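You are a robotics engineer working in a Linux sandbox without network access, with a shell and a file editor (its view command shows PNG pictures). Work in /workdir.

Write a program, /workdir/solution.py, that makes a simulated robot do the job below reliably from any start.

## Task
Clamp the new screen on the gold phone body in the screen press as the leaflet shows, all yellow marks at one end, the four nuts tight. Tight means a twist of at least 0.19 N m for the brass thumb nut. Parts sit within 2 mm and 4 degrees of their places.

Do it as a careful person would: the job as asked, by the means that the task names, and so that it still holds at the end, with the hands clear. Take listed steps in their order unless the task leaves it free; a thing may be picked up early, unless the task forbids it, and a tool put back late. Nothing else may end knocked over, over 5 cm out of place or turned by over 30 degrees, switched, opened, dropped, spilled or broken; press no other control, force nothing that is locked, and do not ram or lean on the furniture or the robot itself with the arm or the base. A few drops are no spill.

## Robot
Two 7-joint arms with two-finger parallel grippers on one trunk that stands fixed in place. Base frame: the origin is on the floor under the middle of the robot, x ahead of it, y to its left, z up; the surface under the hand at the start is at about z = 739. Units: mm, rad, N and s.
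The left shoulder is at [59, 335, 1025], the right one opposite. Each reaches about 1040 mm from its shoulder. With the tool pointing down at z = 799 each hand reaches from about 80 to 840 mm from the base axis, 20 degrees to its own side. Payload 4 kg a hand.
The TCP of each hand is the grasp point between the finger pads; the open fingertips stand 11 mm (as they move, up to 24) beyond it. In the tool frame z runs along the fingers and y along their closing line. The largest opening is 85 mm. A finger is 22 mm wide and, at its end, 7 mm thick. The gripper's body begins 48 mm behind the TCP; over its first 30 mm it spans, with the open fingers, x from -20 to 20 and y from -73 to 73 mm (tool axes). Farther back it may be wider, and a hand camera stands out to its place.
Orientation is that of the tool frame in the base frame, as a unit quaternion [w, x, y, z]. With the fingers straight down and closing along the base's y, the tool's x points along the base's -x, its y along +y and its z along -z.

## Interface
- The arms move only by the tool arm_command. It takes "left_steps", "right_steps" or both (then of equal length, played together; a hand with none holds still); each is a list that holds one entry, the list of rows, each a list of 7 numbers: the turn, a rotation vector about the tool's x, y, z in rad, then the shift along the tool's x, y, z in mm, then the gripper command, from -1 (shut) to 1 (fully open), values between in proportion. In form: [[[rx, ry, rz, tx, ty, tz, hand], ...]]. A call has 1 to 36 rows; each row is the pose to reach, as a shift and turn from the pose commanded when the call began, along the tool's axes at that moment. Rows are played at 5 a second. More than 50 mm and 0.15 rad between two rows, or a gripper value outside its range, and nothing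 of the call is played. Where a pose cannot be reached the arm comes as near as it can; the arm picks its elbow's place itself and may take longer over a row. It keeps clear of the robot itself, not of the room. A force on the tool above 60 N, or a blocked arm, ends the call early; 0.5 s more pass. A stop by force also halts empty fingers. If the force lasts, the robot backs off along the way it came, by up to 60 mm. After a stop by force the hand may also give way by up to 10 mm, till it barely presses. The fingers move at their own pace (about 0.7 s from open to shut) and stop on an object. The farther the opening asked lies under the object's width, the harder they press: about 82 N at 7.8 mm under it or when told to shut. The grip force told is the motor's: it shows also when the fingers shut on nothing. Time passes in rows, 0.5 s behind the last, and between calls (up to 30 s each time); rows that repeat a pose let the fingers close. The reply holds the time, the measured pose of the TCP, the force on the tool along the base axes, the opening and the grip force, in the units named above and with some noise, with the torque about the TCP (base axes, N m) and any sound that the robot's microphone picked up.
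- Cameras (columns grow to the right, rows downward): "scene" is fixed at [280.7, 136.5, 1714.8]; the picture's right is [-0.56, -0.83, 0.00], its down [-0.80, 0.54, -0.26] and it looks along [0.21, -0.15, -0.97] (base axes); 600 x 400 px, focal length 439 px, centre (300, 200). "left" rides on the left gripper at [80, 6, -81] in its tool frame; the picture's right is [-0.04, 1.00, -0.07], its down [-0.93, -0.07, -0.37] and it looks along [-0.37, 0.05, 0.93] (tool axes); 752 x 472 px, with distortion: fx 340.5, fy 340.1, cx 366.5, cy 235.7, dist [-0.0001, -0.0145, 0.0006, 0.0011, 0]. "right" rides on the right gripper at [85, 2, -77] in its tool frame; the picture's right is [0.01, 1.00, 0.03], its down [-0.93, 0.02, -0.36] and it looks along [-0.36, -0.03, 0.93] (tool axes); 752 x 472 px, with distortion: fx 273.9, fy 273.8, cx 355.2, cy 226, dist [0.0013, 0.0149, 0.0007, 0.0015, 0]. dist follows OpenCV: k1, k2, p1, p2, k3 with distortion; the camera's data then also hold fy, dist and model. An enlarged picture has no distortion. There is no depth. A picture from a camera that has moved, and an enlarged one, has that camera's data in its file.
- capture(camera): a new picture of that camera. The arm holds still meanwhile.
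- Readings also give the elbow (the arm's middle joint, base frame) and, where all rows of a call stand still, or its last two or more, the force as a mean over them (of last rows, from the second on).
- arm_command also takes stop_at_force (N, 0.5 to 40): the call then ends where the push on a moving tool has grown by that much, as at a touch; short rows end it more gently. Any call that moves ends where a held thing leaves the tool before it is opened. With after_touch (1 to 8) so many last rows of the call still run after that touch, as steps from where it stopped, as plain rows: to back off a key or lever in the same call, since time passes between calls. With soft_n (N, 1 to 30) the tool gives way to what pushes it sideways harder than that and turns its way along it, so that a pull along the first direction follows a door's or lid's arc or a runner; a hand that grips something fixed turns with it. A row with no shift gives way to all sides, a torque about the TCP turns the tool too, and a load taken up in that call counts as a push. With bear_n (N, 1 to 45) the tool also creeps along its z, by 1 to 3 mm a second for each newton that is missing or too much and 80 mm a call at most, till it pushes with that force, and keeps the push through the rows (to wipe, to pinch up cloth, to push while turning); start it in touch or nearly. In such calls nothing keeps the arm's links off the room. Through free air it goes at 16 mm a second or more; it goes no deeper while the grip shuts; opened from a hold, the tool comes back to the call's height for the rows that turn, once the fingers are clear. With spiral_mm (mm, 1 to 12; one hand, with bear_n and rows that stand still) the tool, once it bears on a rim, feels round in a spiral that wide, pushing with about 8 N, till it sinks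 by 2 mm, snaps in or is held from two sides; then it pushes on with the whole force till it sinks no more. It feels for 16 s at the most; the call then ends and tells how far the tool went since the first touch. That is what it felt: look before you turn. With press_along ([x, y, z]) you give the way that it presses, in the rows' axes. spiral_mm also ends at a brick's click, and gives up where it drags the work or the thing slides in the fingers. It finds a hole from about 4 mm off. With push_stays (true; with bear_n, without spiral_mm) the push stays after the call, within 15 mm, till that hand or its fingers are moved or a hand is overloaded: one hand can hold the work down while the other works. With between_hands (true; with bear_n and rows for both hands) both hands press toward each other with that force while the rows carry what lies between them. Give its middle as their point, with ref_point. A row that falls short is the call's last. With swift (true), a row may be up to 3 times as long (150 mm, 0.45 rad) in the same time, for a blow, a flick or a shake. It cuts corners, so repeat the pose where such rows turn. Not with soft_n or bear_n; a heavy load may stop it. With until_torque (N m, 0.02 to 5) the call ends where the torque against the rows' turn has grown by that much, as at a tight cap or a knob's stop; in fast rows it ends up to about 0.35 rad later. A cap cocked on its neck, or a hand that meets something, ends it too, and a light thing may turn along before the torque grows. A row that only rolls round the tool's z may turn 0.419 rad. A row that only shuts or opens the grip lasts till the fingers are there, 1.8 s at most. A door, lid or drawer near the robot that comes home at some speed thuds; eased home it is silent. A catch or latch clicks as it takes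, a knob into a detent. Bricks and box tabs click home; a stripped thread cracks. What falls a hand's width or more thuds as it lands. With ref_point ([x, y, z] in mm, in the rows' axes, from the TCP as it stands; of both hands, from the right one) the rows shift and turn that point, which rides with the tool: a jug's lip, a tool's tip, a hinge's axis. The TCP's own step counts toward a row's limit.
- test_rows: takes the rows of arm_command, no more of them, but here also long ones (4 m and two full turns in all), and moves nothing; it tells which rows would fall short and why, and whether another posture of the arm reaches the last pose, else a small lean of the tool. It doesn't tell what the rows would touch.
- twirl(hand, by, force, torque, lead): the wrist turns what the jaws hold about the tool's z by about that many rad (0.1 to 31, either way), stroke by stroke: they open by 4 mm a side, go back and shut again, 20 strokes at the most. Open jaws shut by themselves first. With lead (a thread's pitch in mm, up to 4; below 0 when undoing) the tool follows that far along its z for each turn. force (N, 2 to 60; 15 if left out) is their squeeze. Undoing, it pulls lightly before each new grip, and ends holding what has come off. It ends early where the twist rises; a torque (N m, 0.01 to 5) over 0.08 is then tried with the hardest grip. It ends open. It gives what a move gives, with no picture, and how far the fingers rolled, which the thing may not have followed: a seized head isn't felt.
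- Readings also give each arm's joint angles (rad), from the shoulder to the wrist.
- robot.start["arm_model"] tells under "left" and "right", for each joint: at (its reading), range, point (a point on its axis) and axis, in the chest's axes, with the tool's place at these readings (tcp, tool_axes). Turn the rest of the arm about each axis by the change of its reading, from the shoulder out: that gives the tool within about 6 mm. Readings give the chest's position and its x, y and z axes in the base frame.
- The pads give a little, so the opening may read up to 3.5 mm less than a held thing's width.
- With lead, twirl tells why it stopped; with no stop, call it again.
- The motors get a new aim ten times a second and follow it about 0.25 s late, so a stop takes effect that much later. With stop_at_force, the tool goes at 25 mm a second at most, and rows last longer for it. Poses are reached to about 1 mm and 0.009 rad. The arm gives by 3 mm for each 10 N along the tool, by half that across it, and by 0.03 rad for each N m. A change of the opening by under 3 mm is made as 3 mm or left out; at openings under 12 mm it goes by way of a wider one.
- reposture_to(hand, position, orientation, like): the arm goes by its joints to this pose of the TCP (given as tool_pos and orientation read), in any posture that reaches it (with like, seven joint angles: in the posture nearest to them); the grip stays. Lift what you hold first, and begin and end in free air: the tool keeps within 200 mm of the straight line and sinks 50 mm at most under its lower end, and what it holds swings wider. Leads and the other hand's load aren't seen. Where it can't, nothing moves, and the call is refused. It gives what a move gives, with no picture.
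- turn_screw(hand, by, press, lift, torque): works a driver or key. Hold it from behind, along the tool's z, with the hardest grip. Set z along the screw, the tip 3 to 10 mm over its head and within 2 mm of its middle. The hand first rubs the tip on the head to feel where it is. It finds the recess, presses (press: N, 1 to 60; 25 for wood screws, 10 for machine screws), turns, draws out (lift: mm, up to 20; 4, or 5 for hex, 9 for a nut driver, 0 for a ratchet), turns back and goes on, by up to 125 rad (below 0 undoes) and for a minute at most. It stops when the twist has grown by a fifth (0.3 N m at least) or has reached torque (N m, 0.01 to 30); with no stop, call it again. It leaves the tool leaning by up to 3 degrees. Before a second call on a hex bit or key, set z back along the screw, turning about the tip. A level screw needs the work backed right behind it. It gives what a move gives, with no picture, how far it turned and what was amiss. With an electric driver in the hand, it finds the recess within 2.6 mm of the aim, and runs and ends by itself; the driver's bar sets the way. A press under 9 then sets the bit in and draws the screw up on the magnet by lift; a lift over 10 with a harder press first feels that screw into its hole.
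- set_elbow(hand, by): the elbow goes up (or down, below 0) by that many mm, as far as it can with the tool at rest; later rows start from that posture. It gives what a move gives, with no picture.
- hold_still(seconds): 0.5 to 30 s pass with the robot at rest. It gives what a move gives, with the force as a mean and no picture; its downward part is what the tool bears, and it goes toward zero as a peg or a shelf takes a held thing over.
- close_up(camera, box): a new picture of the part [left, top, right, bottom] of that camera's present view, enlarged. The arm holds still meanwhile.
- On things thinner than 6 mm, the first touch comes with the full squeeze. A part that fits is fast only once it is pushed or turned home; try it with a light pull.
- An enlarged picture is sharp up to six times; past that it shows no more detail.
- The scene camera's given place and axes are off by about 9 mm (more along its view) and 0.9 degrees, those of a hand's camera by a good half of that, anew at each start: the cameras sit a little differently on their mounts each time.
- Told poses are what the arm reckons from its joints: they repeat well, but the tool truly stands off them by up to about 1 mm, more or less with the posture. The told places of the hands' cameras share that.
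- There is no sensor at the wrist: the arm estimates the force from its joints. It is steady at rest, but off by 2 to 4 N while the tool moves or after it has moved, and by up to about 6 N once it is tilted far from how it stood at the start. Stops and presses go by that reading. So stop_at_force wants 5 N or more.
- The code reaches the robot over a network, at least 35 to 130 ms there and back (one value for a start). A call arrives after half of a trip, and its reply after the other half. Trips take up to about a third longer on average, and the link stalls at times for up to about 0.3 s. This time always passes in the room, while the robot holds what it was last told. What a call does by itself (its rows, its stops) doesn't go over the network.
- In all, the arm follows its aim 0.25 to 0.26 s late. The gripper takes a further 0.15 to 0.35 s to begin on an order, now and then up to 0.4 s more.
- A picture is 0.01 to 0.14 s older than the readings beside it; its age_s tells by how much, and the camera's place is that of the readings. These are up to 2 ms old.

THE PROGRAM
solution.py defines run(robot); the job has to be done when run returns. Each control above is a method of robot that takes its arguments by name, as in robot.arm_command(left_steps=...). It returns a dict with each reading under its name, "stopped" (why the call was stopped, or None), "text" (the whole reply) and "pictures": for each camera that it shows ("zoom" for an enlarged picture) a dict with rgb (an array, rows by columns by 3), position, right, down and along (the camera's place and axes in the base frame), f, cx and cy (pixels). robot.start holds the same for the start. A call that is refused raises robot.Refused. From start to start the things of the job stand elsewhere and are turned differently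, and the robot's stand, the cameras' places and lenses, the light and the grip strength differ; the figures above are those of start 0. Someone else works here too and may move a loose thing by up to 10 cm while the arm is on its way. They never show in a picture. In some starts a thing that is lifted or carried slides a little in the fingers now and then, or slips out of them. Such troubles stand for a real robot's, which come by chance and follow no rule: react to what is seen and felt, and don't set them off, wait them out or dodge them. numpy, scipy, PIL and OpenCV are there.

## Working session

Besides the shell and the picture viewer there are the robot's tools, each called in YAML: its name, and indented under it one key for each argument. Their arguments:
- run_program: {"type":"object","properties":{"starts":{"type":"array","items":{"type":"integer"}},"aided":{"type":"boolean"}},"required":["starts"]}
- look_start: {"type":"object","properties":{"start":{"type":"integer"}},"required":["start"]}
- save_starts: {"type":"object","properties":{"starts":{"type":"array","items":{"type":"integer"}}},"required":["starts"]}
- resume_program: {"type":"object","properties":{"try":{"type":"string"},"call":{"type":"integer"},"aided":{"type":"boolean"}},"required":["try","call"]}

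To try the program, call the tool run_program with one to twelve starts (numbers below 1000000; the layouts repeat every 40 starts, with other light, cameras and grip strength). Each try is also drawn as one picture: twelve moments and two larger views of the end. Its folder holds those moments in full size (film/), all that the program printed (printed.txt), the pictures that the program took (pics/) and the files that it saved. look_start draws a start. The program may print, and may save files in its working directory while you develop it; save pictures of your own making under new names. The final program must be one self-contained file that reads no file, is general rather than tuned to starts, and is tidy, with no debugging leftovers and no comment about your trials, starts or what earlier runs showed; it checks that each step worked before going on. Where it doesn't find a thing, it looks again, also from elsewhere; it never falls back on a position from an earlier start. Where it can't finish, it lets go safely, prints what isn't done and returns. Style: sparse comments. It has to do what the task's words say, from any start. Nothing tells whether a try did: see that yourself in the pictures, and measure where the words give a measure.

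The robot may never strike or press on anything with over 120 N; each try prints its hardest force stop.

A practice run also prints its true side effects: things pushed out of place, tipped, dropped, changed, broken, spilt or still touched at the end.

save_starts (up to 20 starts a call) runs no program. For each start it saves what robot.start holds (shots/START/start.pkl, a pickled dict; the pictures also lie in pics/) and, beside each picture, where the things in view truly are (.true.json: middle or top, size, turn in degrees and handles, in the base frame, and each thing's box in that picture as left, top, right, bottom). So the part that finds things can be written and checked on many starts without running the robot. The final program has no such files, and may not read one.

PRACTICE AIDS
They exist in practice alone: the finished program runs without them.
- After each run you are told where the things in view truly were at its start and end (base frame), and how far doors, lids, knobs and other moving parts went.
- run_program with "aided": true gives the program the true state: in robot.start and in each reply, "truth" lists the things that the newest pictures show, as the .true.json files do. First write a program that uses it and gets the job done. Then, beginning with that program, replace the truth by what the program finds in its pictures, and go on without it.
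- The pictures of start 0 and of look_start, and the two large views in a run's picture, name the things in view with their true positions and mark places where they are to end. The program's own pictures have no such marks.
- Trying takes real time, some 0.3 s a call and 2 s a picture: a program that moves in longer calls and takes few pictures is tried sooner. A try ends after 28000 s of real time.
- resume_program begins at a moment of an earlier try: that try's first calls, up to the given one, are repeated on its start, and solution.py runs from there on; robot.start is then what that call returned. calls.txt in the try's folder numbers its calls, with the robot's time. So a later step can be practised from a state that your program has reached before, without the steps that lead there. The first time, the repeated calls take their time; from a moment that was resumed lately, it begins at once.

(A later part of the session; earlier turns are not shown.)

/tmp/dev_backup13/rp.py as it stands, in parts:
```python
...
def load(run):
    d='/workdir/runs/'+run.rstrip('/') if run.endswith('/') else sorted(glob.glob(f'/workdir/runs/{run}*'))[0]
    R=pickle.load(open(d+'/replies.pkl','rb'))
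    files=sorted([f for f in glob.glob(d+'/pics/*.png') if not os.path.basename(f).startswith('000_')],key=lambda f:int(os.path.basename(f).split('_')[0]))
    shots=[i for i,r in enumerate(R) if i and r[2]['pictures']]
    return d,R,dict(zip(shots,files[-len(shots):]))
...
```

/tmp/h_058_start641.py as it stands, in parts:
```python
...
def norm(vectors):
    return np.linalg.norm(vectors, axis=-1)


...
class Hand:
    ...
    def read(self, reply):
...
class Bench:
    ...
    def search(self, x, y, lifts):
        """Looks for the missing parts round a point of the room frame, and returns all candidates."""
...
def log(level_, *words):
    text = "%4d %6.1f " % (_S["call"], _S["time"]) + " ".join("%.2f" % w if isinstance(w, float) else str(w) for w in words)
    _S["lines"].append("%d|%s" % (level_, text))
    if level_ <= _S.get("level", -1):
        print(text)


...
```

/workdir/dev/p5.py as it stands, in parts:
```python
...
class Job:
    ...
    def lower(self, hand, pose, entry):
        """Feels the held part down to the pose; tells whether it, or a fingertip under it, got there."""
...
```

```bash
cd /workdir && cat > /tmp/series.py <<'E'
import pickle,glob,os,re,sys,numpy as np
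for d in sorted(glob.glob('runs/%s*'%sys.argv[1])):
    R=pickle.load(open(d+'/replies.pkl','rb'))
    L=open(d+'/log.txt').read()
    at=lambda k:[int(x) for x in re.findall(r'\| *(\d+) +[\d.]+ placed '+k,L)]
    print(os.path.basename(d),'foam',at('foam'),'plate',at('plate'),'bars',at('bar'),'nuts',at('nut'))
    for name,k in(('screen press','foam'),('new white screen','foam'),('orange foam pad','foam'),('black pressure plate','plate')):
        seq=[];last=None
        for i in range(at(k)[-1],len(R)):
            if not R[i][2]['pictures']: continue
            T={t['name']:t for t in R[i][2].get('truth') or []}
            if name in T:
                v=tuple(np.array(T[name]['centre']).astype(int).tolist())
                if v!=last: seq.append('%d:%s'%(i,v));last=v
        print('   ',name[-6:],' '.join(seq))
    for l in L.split('\n'):
        if re.search('placed (plate|foam)|sight bar|down (bar|plate)',l): print('      ',l[:110])
E
python /tmp/series.py 062
```

```text
062_start520002 foam [140] plate [154] bars [168, 183] nuts [243, 290, 381, 429]
     press 140:(659, -98, 782) 290:(660, -97, 782) 381:(659, -97, 782)
    screen 140:(659, -98, 782) 168:(659, -99, 782) 243:(659, -98, 782)
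    am pad 140:(659, -97, 786) 154:(659, -98, 786) 168:(658, -99, 786) 243:(659, -99, 786) 290:(659, -98, 786) 381:(658, -98, 786) 429:(659, -99, 786)
     plate 154:(658, -98, 793) 168:(658, -100, 793) 243:(658, -99, 793)
       0| 140  266.9 placed foam off [-0.23 -0.34 -0.14] [-0.11 -0.22  0.29]
       1| 151  285.0 down plate [-0.03 -0.28  0.22] [0.7 0.  6.1]
       0| 154  288.4 placed plate off [ 0.44 -1.02 -0.34] [-0.09 -0.07 -0.08]
       1| 162  303.0 sight bar 0.94 c1.00 [ 0.97 -0.2   3.26] [-0.27 -0.79  0.06] T[-0.1  0.7  1.2] yaw 83.0/-6 tilt 
       1| 164  304.3 sight bar 0.97 c1.00 [-0.02  0.12  0.7 ] [-0.28  0.18  0.05] T[-0.5  0.8  1. ] yaw 83.0/-6 tilt 
       1| 165  307.3 down bar [ 1.08  0.1  -1.03] [1.  1.9 2.7]
       1| 177  328.5 sight bar 0.89 c0.98 [-0.58  0.16  0.44] [-0.03  0.2   0.42] T[-0.3  0.1 -0.6] yaw 84.0/-6 tilt 
       1| 179  331.7 sight bar 0.87 c0.98 [-0.44 -0.01  0.5 ] [-0.21  0.23 -0.04] T[0.1 0.5 0.3] yaw 83.0/-7 tilt 0
       1| 180  334.9 down bar [ 0.96 -0.32 -0.93] [-0.5 -0.3  3.1]
062_start530003 foam [120] plate [135] bars [149, 164] nuts [211, 259, 308, 355]
     press 120:(547, -49, 785) 308:(547, -48, 785)
    screen 120:(546, -49, 785) 135:(546, -48, 785) 355:(546, -49, 785)
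    am pad 120:(547, -49, 789) 135:(547, -48, 789) 211:(547, -49, 789) 259:(546, -49, 789) 308:(547, -49, 789)
     plate 135:(546, -48, 796) 211:(547, -48, 796) 259:(546, -48, 796)
       0| 120  199.4 placed foam off [0.03 0.16 0.75] [-0.12 -0.29 -0.25]
       1| 132  220.6 down plate [ 0.66 -0.14  0.67] [ 0.  -0.2  4.9]
       0| 135  224.1 placed plate off [0.39 0.14 0.27] [-0.09 -0.12  0.1 ]
       1| 143  238.4 sight bar 0.88 c1.00 [ 0.27 -0.19  2.06] [-0.16 -0.7   0.19] T[ 0.2 -0.7  0.1] yaw -89.0/1 tilt 
       1| 145  239.8 sight bar 0.91 c1.00 [0.2  0.36 0.27] [ 0.19 -0.26 -0.1 ] T[-0.6 -0.7  0.8] yaw -90.0/0 tilt 1
       1| 146  242.8 down bar [ 0.06 -0.11 -0.05] [-0.9  2.3  7.1]
       1| 158  261.9 sight bar 0.89 c1.00 [ 1.02 -0.49  1.78] [-0.24 -0.53 -0.15] T[-0.9 -0.4  0.3] yaw 91.0/1 tilt 1
       1| 160  263.2 sight bar 0.93 c1.00 [ 0.36  0.36 -0.14] [ 0.07 -0.31 -0.02] T[-0.4  0.   0.1] yaw 91.0/0 tilt 0
       1| 161  266.3 down bar [ 0.54 -0.11  0.07] [-1.3  2.4  5.1]
062_start560017 foam [137] plate [152] bars [166, 181] nuts [263, 336, 423, 475]
     press 137:(690, -21, 775) 336:(689, -22, 775) 423:(690, -22, 775)
    screen 137:(690, -21, 774) 152:(691, -21, 774) 263:(690, -22, 774)
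    am pad 137:(690, -21, 778) 152:(691, -21, 778) 263:(690, -22, 778) 423:(690, -23, 778)
     plate 152:(691, -21, 784) 263:(690, -22, 784) 423:(690, -23, 784)
       0| 137  270.9 placed foam off [ 0.13 -0.16  0.78] [-0.06 -0.24 -0.45]
       1| 149  292.0 down plate [ 0.52 -0.32  0.03] [1.  0.1 2.3]
       0| 152  295.2 placed plate off [0.17 0.38 0.22] [-0.17 -0.28  0.  ]
       1| 160  309.5 sight bar 0.89 c1.00 [ 0.61 -0.39  2.61] [ 0.58 -0.86 -0.07] T[-0.3 -1.3  1. ] yaw 84.0/-6 tilt 
       1| 162  311.0 sight bar 0.83 c1.00 [-0.13 -0.42  0.17] [-0.38 -0.29  0.07] T[-0.7 -0.9  0.6] yaw 84.0/-6 tilt 
       1| 163  314.1 down bar [ 1.01 -0.44  0.64] [-2.6  3.3  3.8]
       1| 175  333.8 sight bar 0.88 c1.00 [-0.05 -0.47  1.12] [-0.67 -0.43  0.24] T[ 0.8 -0.9 -0.4] yaw -96.0/-5 tilt
       1| 177  335.2 sight bar 0.93 c1.00 [-0.39 -0.05  0.6 ] [-0.22 -0.08 -0.13] T[ 0.  -0.7 -0. ] yaw -96.0/-6 tilt
       1| 178  338.2 down bar [0.13 0.18 0.61] [2.1 0.3 3.8]
062_start570021 foam [120] plate [135] bars [149, 164] nuts [218, 275, 331, 383]
     press 120:(564, 66, 770) 331:(564, 67, 770)
    screen 120:(563, 66, 770) 331:(564, 66, 770)
    am pad 120:(564, 67, 774) 135:(564, 67, 773) 275:(565, 67, 773)
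     plate 135:(564, 67, 780) 218:(565, 67, 780)
       0| 120  207.6 placed foam off [-0.14  0.06  0.47] [-0.04 -0.04 -0.15]
       1| 132  228.4 down plate [ 0.88 -0.1   0.13] [-0.2 -1.   4.5]
       0| 135  232.0 placed plate off [-0.17  0.62  0.27] [-0.02  0.03 -0.12]
       1| 143  247.1 sight bar 0.94 c1.00 [1.75 0.21 1.04] [-0.59 -0.67  0.22] T[ 0.5 -0.3  0.6] yaw 95.0/5 tilt 1
       1| 145  248.4 sight bar 0.94 c1.00 [0.03 0.17 0.19] [-0.21 -0.13 -0.03] T[ 0.2 -0.4  0.1] yaw 95.0/5 tilt 0
       1| 146  251.7 down bar [0.4  0.   0.47] [-0.4  0.3  0.3]
       1| 158  270.8 sight bar 0.90 c1.00 [ 0.75 -0.35  2.12] [ 0.13 -0.74  0.03] T[0.7 0.3 0.7] yaw -85.0/5 tilt 1
       1| 160  272.2 sight bar 0.90 c1.00 [-0.05  0.27 -0.22] [0.26 0.06 0.05] T[0.2 0.3 0.2] yaw -85.0/5 tilt 0
       1| 161  275.2 down bar [ 0.56 -0.14 -1.06] [-1.7  0.1  6.3]
062_start641 foam [180] plate [194] bars [208, 223] nuts [285, 333, 412, 459]
     press 180:(682, -78, 766)
    screen 180:(682, -77, 766)
    am pad 180:(682, -78, 770)
     plate 194:(682, -79, 777)
       0| 180  373.8 placed foam off [0.09 0.04 0.22] [-0.09  0.03  0.2 ]
       1| 191  393.0 down plate [0.65 0.23 0.14] [-1.6 -0.1  5.8]
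       0| 194  396.7 placed plate off [0.17 0.31 0.21] [ 0.07 -0.26 -0.07]
       1| 202  412.0 sight bar 0.93 c1.00 [ 1.05 -0.11  2.6 ] [-0.07 -0.92  0.28] T[-0.2 -0.5  0.9] yaw 87.0/-3 tilt 
       1| 204  413.7 sight bar 0.92 c1.00 [ 0.12  0.29 -0.36] [0.02 0.21 0.02] T[-0.1  0.1  1. ] yaw 86.0/-3 tilt 1
       1| 205  416.9 down bar [0.92 0.29 0.17] [-2.5 -2.3  7.5]
       1| 217  438.1 sight bar 0.90 c1.00 [-0.48  0.35 -0.01] [0.2  0.37 0.14] T[-1.3 -0.3 -0.2] yaw -93.0/-3 tilt 0
       1| 219  439.6 sight bar 0.91 c1.00 [ 0.41 -0.05  0.89] [-0.03 -0.36 -0.  ] T[-0.3 -0.1  0. ] yaw -94.0/-4 tilt
       1| 220  443.1 down bar [ 0.63 -0.7   0.07] [ 0.5 -2.1  3. ]
062_start648 foam [136] plate [150] bars [164, 179] nuts [227, 278, 358, 405]
     press 136:(674, -59, 768) 278:(673, -59, 768)
    screen 136:(674, -58, 767) 150:(675, -58, 767) 164:(674, -60, 767) 179:(675, -60, 767) 227:(674, -60, 767) 358:(674, -59, 767) 405:(673, -59, 767)
    am pad 136:(674, -58, 771) 164:(674, -60, 771) 227:(673, -59, 771)
     plate 150:(673, -58, 777) 164:(673, -60, 777) 278:(672, -60, 777)
       0| 136  256.5 placed foam off [-0.34 -0.18  0.26] [-0.1  -0.27  0.23]
       1| 147  273.1 down plate [-0.07  0.34  0.38] [-1.  -1.1  5.9]
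       0| 150  276.5 placed plate off [-0.02 -0.62  0.25] [-0.29 -0.06 -0.31]
       1| 158  290.8 sight bar 0.93 c1.00 [-0.04 -0.25  1.65] [-0.03 -0.63 -0.19] T[-0.2 -0.3 -0.2] yaw -92.0/-2 tilt
       1| 160  292.1 sight bar 0.92 c1.00 [0.23 0.21 0.44] [ 0.05 -0.17  0.05] T[-0.4  0.2 -0.2] yaw -92.0/-2 tilt 0
       1| 161  295.2 down bar [0.33 0.08 0.1 ] [0.8 0.9 3.8]
       1| 173  315.7 sight bar 0.79 c1.00 [ 0.11  0.5  -0.12] [0.37 1.16 0.32] T[ 0.   0.9 -1.3] yaw -92.0/-2 tilt 1
       1| 175  316.9 sight bar 0.88 c0.97 [-0.35  0.11  0.1 ] [-0.21  0.24 -0.09] T[ 0.2  0.8 -1.7] yaw -92.0/-2 tilt
       1| 176  320.1 down bar [ 0.61 -0.14 -0.98] [1.7 0.  2.2]
```

```bash
cd /workdir && python - <<'E'
import pickle,numpy as np
for run,a,b in(('062_start648',157,165),('062_start520002',161,169),('062_start530003',143,150)):
    R=pickle.load(open(f'runs/{run}/replies.pkl','rb'))
    for i in range(a,b):
        n,k,d=R[i];T={}
        for t in d.get('truth') or []:
            T.setdefault(t['name'],[]).append(t)
        s='right' if 'right_steps' in k or k.get('camera')=='right' else 'left'
        print(i,n,d['time'],d[s+'_tool_pos'],d[s+'_ft_force'],d[s+'_opening'],[(x[-6:],t['centre'],t.get('tilt')) for x in('black pressure plate','new white screen','gold phone body','blue clamp bar') for t in T.get(x,[])[:1]],[l for l in d['text'].split('\n') if 'sound' in l.lower()])
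    print()
E
sed -n '/ 158 .*sight/,/ 164 .*placed/p' runs/062_start648/log.txt | cut -c1-200; grep "plan bar" runs/062_start*/log.txt | cut -c1-200; python dev/rp.py 062_start648/ 2 150 158 160 164
```

```text
157 arm_command 290.8 [673.8, -28.2, 835.1] [-0.3, 0.4, 0.6] 19.2 [(' plate', [673.0, -58.0, 777.0], 0), ('screen', [675.0, -58.0, 767.0], 0), ('e body', [674.0, -59.0, 762.0], 0), ('mp bar', [697.0, 227.0, 752.0], 0)] []
1| 158  290.8 sight bar 0.93 c1.00 [-0.04 -0.25  1.65] [-0.03 -0.63 -0.19] T[-0.2 -0.3 -0.2] yaw -92.0/-2 tilt 1
2| 158  290.8   press 0.84 [-0.13  0.04  0.33] -0.06
2| 159  292.1   move right 3 err [-0.39 -0.35 -0.38] [-0.19  0.33  0.16] F [0.6 0.1 1.4] open 19.2 T 0.05 roll 217/208 
1| 160  292.1 sight bar 0.92 c1.00 [0.23 0.21 0.44] [ 0.05 -0.17  0.05] T[-0.4  0.2 -0.2] yaw -92.0/-2 tilt 0
2| 161  295.2   move right 12 err [0.33 0.08 3.1 ] [0.14 0.05 0.13] F [0.8 0.9 3.8] open 19.2 T 0.07 roll 217/208 
1| 161  295.2 down bar [0.33 0.08 0.1 ] [0.8 0.9 3.8]
2| 162  296.4   move right 1 err [ 0.23  0.16 -0.73] [0.1  0.15 0.09] F [0.  0.8 3.2] open 26.8 T 0.06 roll 217/208 
2| 163  298.0   move right 5 err [-0.66 -0.24 -0.84] [ 0.07 -0.01  0.06] F [-0.4  0.   0. ] open 26.8 T -0.02 roll 216/208 
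1| 164  298.0 locate bar (-30.6 0.5 36.5 y89.9 s0.4) 0.96 c1.00 [ 0.48 -0.03 -0.07] [-0.25 -0.21 -0.06] T[0.1 0.3 0.3] yaw -92.0/-2 tilt 0
2| 164  298.0   press 0.83 [0.   0.01 0.36] 0.00
0| 164  298.0 placed bar off [ 0.48 -0.05 -0.08] [-0.21 -0.19 -0.07]
runs/062_start520002/log.txt:1| 154  288.4 plan bar ways_to_seat 3.5 right w 21/32 [ 0.  -0.  19.6] tilt -0 lean -0 roll 176 | tilt -0 lean -0 roll 210 | (-33.9 0.0 39.7 y90.0 s0.0)
runs/062_start520002/log.txt:1| 168  310.1 plan bar ways_to_seat 6.6 left w 21/32 [-5.89  0.   21.54] tilt 14 lean -0 roll 187 | tilt 14 lean -0 roll 218 | (33.9 -0.0 39.7 y90.0 s0.0)
runs/062_start530003/log.txt:1| 135  224.1 plan bar ways_to_seat 2.9 left w 21/31 [ 0.   -0.   19.68] tilt 0 lean -0 roll 198 | tilt 0 lean -0 roll 217 | (-33.4 -0.0 39.2 y90.0 s0.0)
runs/062_start530003/log.txt:1| 149  245.9 plan bar ways_to_seat 3.5 right w 21/31 [ 0.   -0.   19.68] tilt -0 lean -0 roll 180 | tilt 0 lean -0 roll 206 | (33.4 -0.0 39.2 y90.0 s0.0)
runs/062_start560017/log.txt:1| 152  295.2 plan bar ways_to_seat 3.8 left w 19/29 [-2.98  0.   21.35] tilt 7 lean 0 roll 191 | tilt 7 lean 0 roll 203 | (-30.3 0.0 35.5 y90.0 s0.0)
runs/062_start560017/log.txt:1| 166  317.2 plan bar ways_to_seat 3.9 right w 19/29 [ 0.   -0.   20.19] tilt -0 lean 0 roll 212 | tilt -0 lean 0 roll 210 | (30.3 0.0 35.5 y90.0 s0.0)
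runs/062_start570021/log.txt:1| 135  232.0 plan bar ways_to_seat 3.2 left w 20/31 [ 0.  -0.  19.9] tilt 0 lean -0 roll 168 | tilt 0 lean -0 roll 211 | (-32.1 0.0 37.6 y90.0 s0.0)
runs/062_start570021/log.txt:1| 149  254.4 plan bar ways_to_seat 3.6 right w 20/31 [ 0.  -0.  19.9] tilt 0 lean -0 roll 187 | tilt 0 lean -0 roll 211 | (32.1 0.0 37.6 y90.0 s0.0)
runs/062_start641/log.txt:1| 194  396.7 plan bar ways_to_seat 3.8 right w 22/32 [ 0.   -0.   19.51] tilt -0 lean 0 roll 177 | tilt -0 lean -0 roll 208 | (-34.4 0.0 40.3 y90.0 s0.0)
runs/062_start641/log.txt:1| 208  420.1 plan bar ways_to_seat 6.9 left w 22/32 [-5.89  0.   21.44] tilt 14 lean -0 roll 192 | tilt 14 lean -0 roll 219 | (34.4 0.0 40.3 y90.0 s0.0)
runs/062_start648/log.txt:1| 150  276.5 plan bar ways_to_seat 3.7 right w 19/30 [ 0.   -0.   20.15] tilt -0 lean -0 roll 181 | tilt 0 lean -0 roll 208 | (-30.6 0.0 35.8 y90.0 s0.0)
runs/062_start648/log.txt:1| 164  298.0 plan bar ways_to_seat 6.3 left w 19/30 [-5.91  0.   22.09] tilt 14 lean -0 roll 192 | tilt 14 lean -0 roll 220 | (30.6 -0.0 35.8 y90.0 s0.0)Traceback (most recent call last):
  File "<stdin>", line 9, in <module>
KeyError: 'time'
```

View /tmp/m.png

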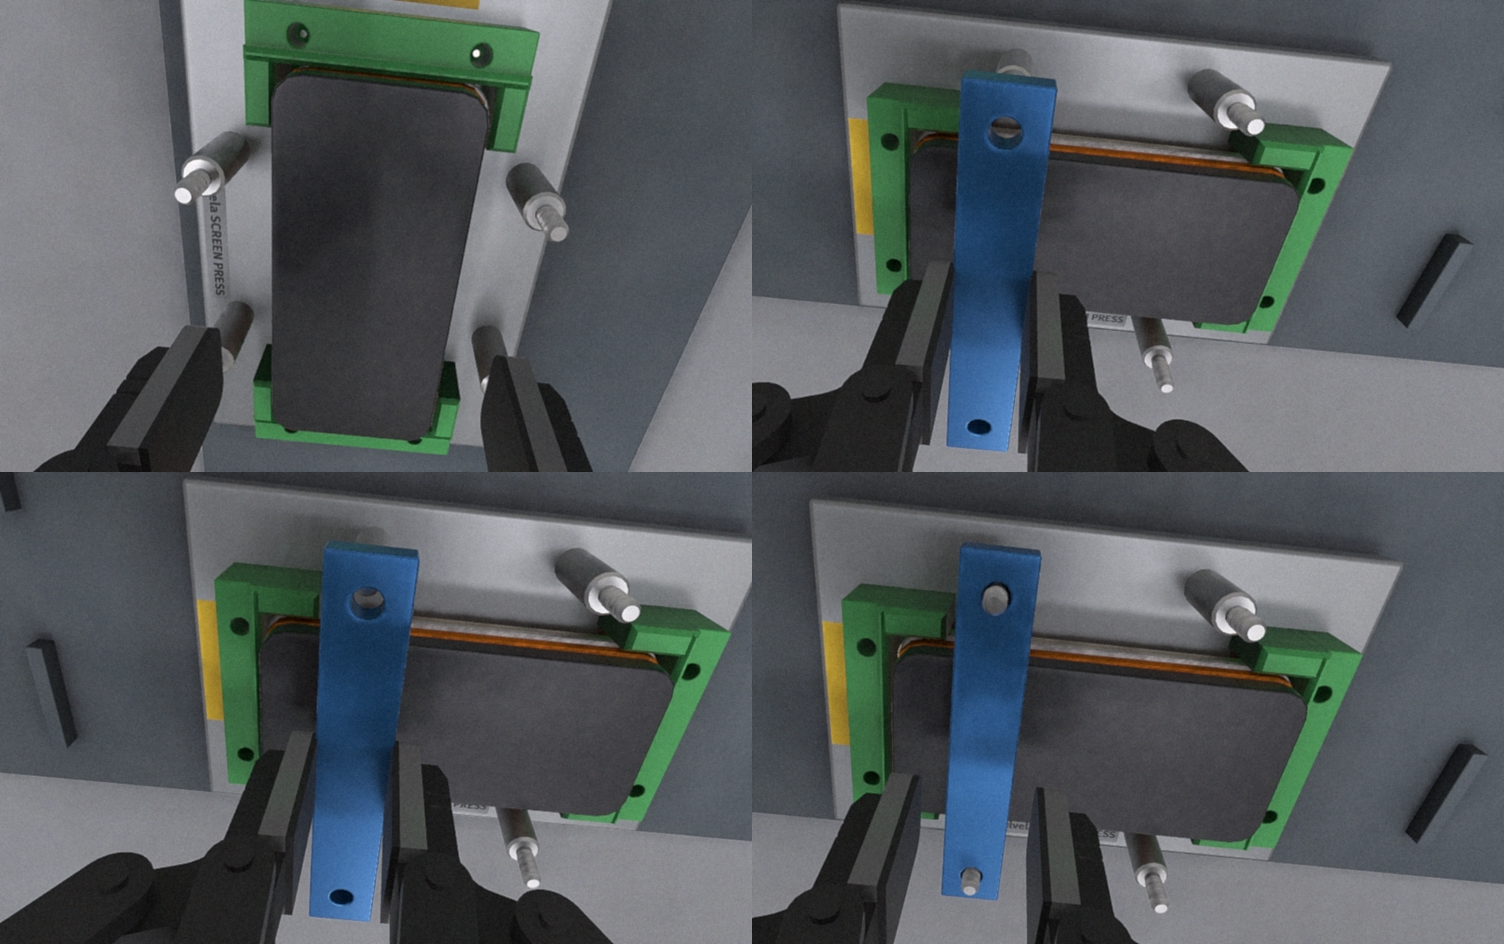

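```bash
cd /workdir && cat > /tmp/sink.py <<'E'
import pickle,glob,re,sys,numpy as np
rows=[]
for d in sorted(sum((glob.glob('runs/%s_*'%a) for a in sys.argv[1:]),[])):
    R=pickle.load(open(d+'/replies.pkl','rb'));L=open(d+'/log.txt').read()
    for c,k in re.findall(r'\| *(\d+) +[\d.]+ down (\w+)',L):
        c=int(c)
        if k in('nut','foam') or R[c+1][0]!='arm_command': continue
        s='right' if 'right_steps' in R[c][1] else 'left'
        a,b,p=R[c][2],R[c+1][2],R[c-2][2]
        if len(R[c+1][1][s+'_steps'][0])!=1 or s+'_tool_pos' not in p: continue
        want=R[c][1][s+'_steps'][0][-1][3:6]
        short=np.linalg.norm(want)-np.linalg.norm(np.subtract(a[s+'_tool_pos'],p[s+'_tool_pos']))
        ex=[l for l in a['text'].split('\n') if l and not l.startswith(('left_','right_','chest','time'))]
        rows.append((k,'%s %-6s %s stop=%s short %.1f F %.1f -> dz %.1f dxy %s F %.1f dt %.1f %s'%(d[5:],k,s[0],str(a['stopped'])[:12],short,a[s+'_ft_force'][2],b[s+'_tool_pos'][2]-a[s+'_tool_pos'][2],np.round(np.subtract(b[s+'_tool_pos'],a[s+'_tool_pos'])[:2],1),b[s+'_ft_force'][2],b['time']-a['time'],[e[:60] for e in ex if 'allow a turn' not in e])))
for k,r in sorted(rows,key=lambda r:r[0]): print(r)
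E
python /tmp/sink.py 062 059
```

```text
059_start450012 bar    r stop=None short 3.1 F 2.9 -> dz 0.0 dxy [-0.3 -0.2] F -1.1 dt 1.9 []
059_start450012 bar    l stop=None short 2.4 F 4.8 -> dz -0.1 dxy [-0.2  0. ] F 0.9 dt 1.6 []
059_start698 bar    l stop=None short 3.3 F 3.4 -> dz -1.7 dxy [-0.6  0.4] F 2.1 dt 1.2 []
059_start698 bar    r stop=None short 3.0 F 4.6 -> dz -0.1 dxy [-0.2 -0.1] F 0.5 dt 1.6 []
059_start772 bar    l stop=None short 4.1 F 6.1 -> dz 0.0 dxy [-0.1  0. ] F 0.7 dt 1.6 []
059_start772 bar    r stop=None short 2.9 F 1.8 -> dz 0.0 dxy [-0.1 -0.1] F -1.5 dt 1.7 []
062_start520002 bar    r stop=None short 2.3 F 2.7 -> dz -1.3 dxy [-0.4 -0.3] F 2.4 dt 1.2 []
062_start520002 bar    l stop=None short 2.3 F 3.1 -> dz 0.0 dxy [-0.1  0.1] F 0.9 dt 1.9 []
062_start530003 bar    l stop=None short 3.4 F 7.1 -> dz 0.0 dxy [0. 0.] F 2.1 dt 1.6 []
062_start530003 bar    r stop=None short 2.8 F 5.1 -> dz 0.0 dxy [-0.2 -0.1] F -0.2 dt 1.6 []
062_start560017 bar    l stop=None short 3.8 F 3.8 -> dz 0.0 dxy [0. 0.] F 0.2 dt 1.6 []
062_start560017 bar    r stop=None short 3.4 F 3.8 -> dz -0.1 dxy [0. 0.] F -0.6 dt 1.6 []
062_start570021 bar    l stop=stopped in r short 3.9 F 0.3 -> dz -0.1 dxy [-0.8  0.5] F 0.2 dt 1.2 ['stopped in row 11 (left hand): the force on the tool changed']
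062_start570021 bar    r stop=None short 2.1 F 6.3 -> dz -1.9 dxy [-0.7  0.3] F 1.6 dt 1.1 []
062_start641 bar    r stop=None short 3.0 F 7.5 -> dz -0.1 dxy [-0.1 -0.1] F 2.8 dt 1.6 []
062_start641 bar    l stop=None short 2.9 F 3.0 -> dz 0.1 dxy [0.  0.1] F -0.5 dt 1.7 []
062_start648 bar    r stop=None short 3.4 F 3.8 -> dz -2.9 dxy [0.  0.1] F 3.2 dt 1.2 []
062_start648 bar    l stop=None short 1.3 F 2.2 -> dz -1.9 dxy [0.  0.1] F 0.0 dt 1.5 []
059_start450012 body   l stop=None short 3.7 F 5.9 -> dz 0.0 dxy [0.1 0.1] F 0.4 dt 1.6 []
059_start698 body   l stop=None short 3.7 F 7.0 -> dz 0.0 dxy [-0.1  0. ] F 1.5 dt 1.7 []
059_start772 body   l stop=None short 3.8 F 5.2 -> dz -0.1 dxy [-0.2  0. ] F 0.2 dt 1.6 []
062_start520002 body   l stop=None short 3.6 F 4.2 -> dz -0.1 dxy [0.1 0.1] F 1.0 dt 2.1 []
062_start530003 body   r stop=None short 4.2 F 3.3 -> dz 0.0 dxy [-0.2  0. ] F -0.9 dt 1.6 []
062_start560017 body   r stop=None short 3.6 F 4.7 -> dz 0.0 dxy [-0.3  0. ] F 0.1 dt 1.8 []
062_start570021 body   r stop=None short 4.5 F 6.6 -> dz -0.2 dxy [ 0.  -0.3] F 1.0 dt 1.6 []
062_start641 body   r stop=None short 5.1 F 4.7 -> dz -0.1 dxy [0.1 0.2] F 1.7 dt 2.1 []
062_start648 body   l stop=None short 3.8 F 2.9 -> dz -0.1 dxy [-0.1  0. ] F -0.1 dt 1.6 []
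059_start450012 mould  l stop=None short 2.8 F 5.2 -> dz -0.1 dxy [-0.1  0. ] F 1.5 dt 2.1 []
059_start450012 mould  l stop=None short 3.6 F 6.0 -> dz 0.0 dxy [-0.2  0. ] F 0.9 dt 1.6 []
059_start698 mould  l stop=None short 3.2 F 4.9 -> dz -2.1 dxy [0.4 0.3] F 2.6 dt 1.2 []
059_start698 mould  l stop=None short 3.1 F 5.9 -> dz -2.8 dxy [-0.6  0.1] F 1.4 dt 1.2 []
059_start772 mould  l stop=None short 2.6 F 5.6 -> dz 0.0 dxy [-0.1  0. ] F 1.6 dt 1.6 []
059_start772 mould  l stop=None short 3.1 F 3.4 -> dz -0.1 dxy [-0.2  0. ] F -0.6 dt 1.6 []
062_start520002 mould  r stop=None short 2.3 F 2.7 -> dz -1.3 dxy [-0.4  0.2] F 1.8 dt 1.3 []
062_start520002 mould  r stop=None short 3.3 F 4.2 -> dz -0.1 dxy [-0.1  0. ] F 0.6 dt 1.4 []
062_start530003 mould  l stop=None short 3.5 F 7.7 -> dz -0.1 dxy [-0.3 -0.1] F 2.8 dt 1.5 []
062_start530003 mould  r stop=stopped in r short 3.0 F -0.2 -> dz -0.1 dxy [0.  0.1] F -0.8 dt 1.4 ['stopped in row 11 (right hand): the force on the tool change']
062_start560017 mould  l stop=None short 2.9 F 3.5 -> dz -2.8 dxy [-0.7 -0.1] F -2.2 dt 1.1 []
062_start560017 mould  r stop=None short 3.2 F 6.1 -> dz -0.1 dxy [0. 0.] F 1.8 dt 1.4 []
062_start570021 mould  l stop=None short 3.4 F 6.6 -> dz -0.1 dxy [-0.1  0. ] F 0.2 dt 1.6 []
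062_start570021 mould  l stop=None short 3.7 F 6.9 -> dz -0.1 dxy [-0.1  0. ] F 1.6 dt 1.6 []
062_start641 mould  r stop=None short -62.9 F 5.6 -> dz 0.0 dxy [-0.1  0. ] F 1.8 dt 1.6 []
062_start641 mould  r stop=None short 2.6 F 7.2 -> dz -0.1 dxy [0. 0.] F 3.0 dt 2.0 []
062_start641 mould  r stop=None short -63.9 F 4.6 -> dz -2.0 dxy [ 0.1 -0.2] F 0.6 dt 1.2 []
062_start641 mould  r stop=stopped in r short 3.6 F 3.1 -> dz 0.0 dxy [0. 0.] F 2.4 dt 1.5 ['stopped in row 10 (right hand): the force on the tool change']
062_start648 mould  l stop=None short 3.0 F 2.0 -> dz -2.3 dxy [0.1 0. ] F -1.3 dt 1.1 []
062_start648 mould  r stop=None short 3.2 F 6.3 -> dz 0.0 dxy [-0.2  0. ] F 1.8 dt 1.6 []
059_start450012 plate  r stop=None short 3.3 F 2.6 -> dz 0.0 dxy [0.3 0.1] F -1.2 dt 1.6 []
059_start698 plate  r stop=None short 3.3 F 3.2 -> dz 0.0 dxy [-0.1 -0.1] F -0.6 dt 1.7 []
059_start772 plate  r stop=None short 3.2 F 2.8 -> dz 0.0 dxy [-0.1  0.1] F -0.2 dt 2.1 []
062_start520002 plate  r stop=None short 3.4 F 6.1 -> dz 0.0 dxy [-0.1  0. ] F 1.5 dt 1.8 []
062_start530003 plate  l stop=None short 3.6 F 4.9 -> dz 0.0 dxy [0.  0.2] F 1.2 dt 2.0 []
062_start560017 plate  l stop=None short 3.1 F 2.3 -> dz 0.0 dxy [0.  0.1] F -0.7 dt 1.6 []
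062_start570021 plate  l stop=None short 3.4 F 4.5 -> dz 0.1 dxy [0.1 0. ] F 0.1 dt 2.0 []
062_start641 plate  r stop=None short 3.3 F 5.8 -> dz 0.1 dxy [ 0.  -0.1] F 1.9 dt 2.1 []
062_start648 plate  r stop=None short 3.4 F 5.9 -> dz 0.0 dxy [-0.1  0. ] F 2.0 dt 1.8 []
059_start450012 screen l stop=None short 4.6 F 7.1 -> dz -0.1 dxy [-0.1  0.2] F 0.7 dt 1.6 []
059_start698 screen l stop=None short 4.1 F 6.2 -> dz 0.1 dxy [-0.1  0. ] F 0.7 dt 1.6 []
059_start772 screen l stop=stopped in r short 4.1 F 2.1 -> dz 0.0 dxy [0.  0.1] F 1.4 dt 1.2 ['stopped in row 10 (left hand): the force on the tool changed']
062_start520002 screen r stop=stopped in r short -75.2 F 0.0 -> dz -0.1 dxy [0.1 0.1] F -0.6 dt 1.5 ['stopped in row 8 (right hand): the force on the tool changed']
062_start520002 screen l stop=None short 3.7 F 6.1 -> dz -0.1 dxy [-0.3  0.2] F -0.4 dt 1.6 []
062_start530003 screen l stop=None short 3.9 F 7.2 -> dz 0.0 dxy [-0.2  0.1] F 2.0 dt 1.6 []
062_start560017 screen l stop=None short 4.5 F 7.2 -> dz -0.1 dxy [-0.1  0.1] F 0.9 dt 1.6 []
062_start570021 screen l stop=None short 4.6 F 8.0 -> dz 0.1 dxy [-0.1  0.1] F 1.7 dt 1.6 []
062_start641 screen l stop=stopped in r short -76.5 F 2.1 -> dz 0.1 dxy [ 0.9 -0.5] F 0.6 dt 1.3 ['stopped in row 9 (left hand): the force on the tool changed ']
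062_start641 screen l stop=None short 4.5 F 5.0 -> dz 0.1 dxy [-0.1  0. ] F 0.0 dt 2.0 []
062_start648 screen l stop=None short -66.1 F 6.3 -> dz 0.1 dxy [-0.1  0. ] F 0.5 dt 1.8 []
062_start648 screen l stop=None short 3.4 F 2.2 -> dz 0.0 dxy [-0.1  0.1] F -1.8 dt 1.9 []
```

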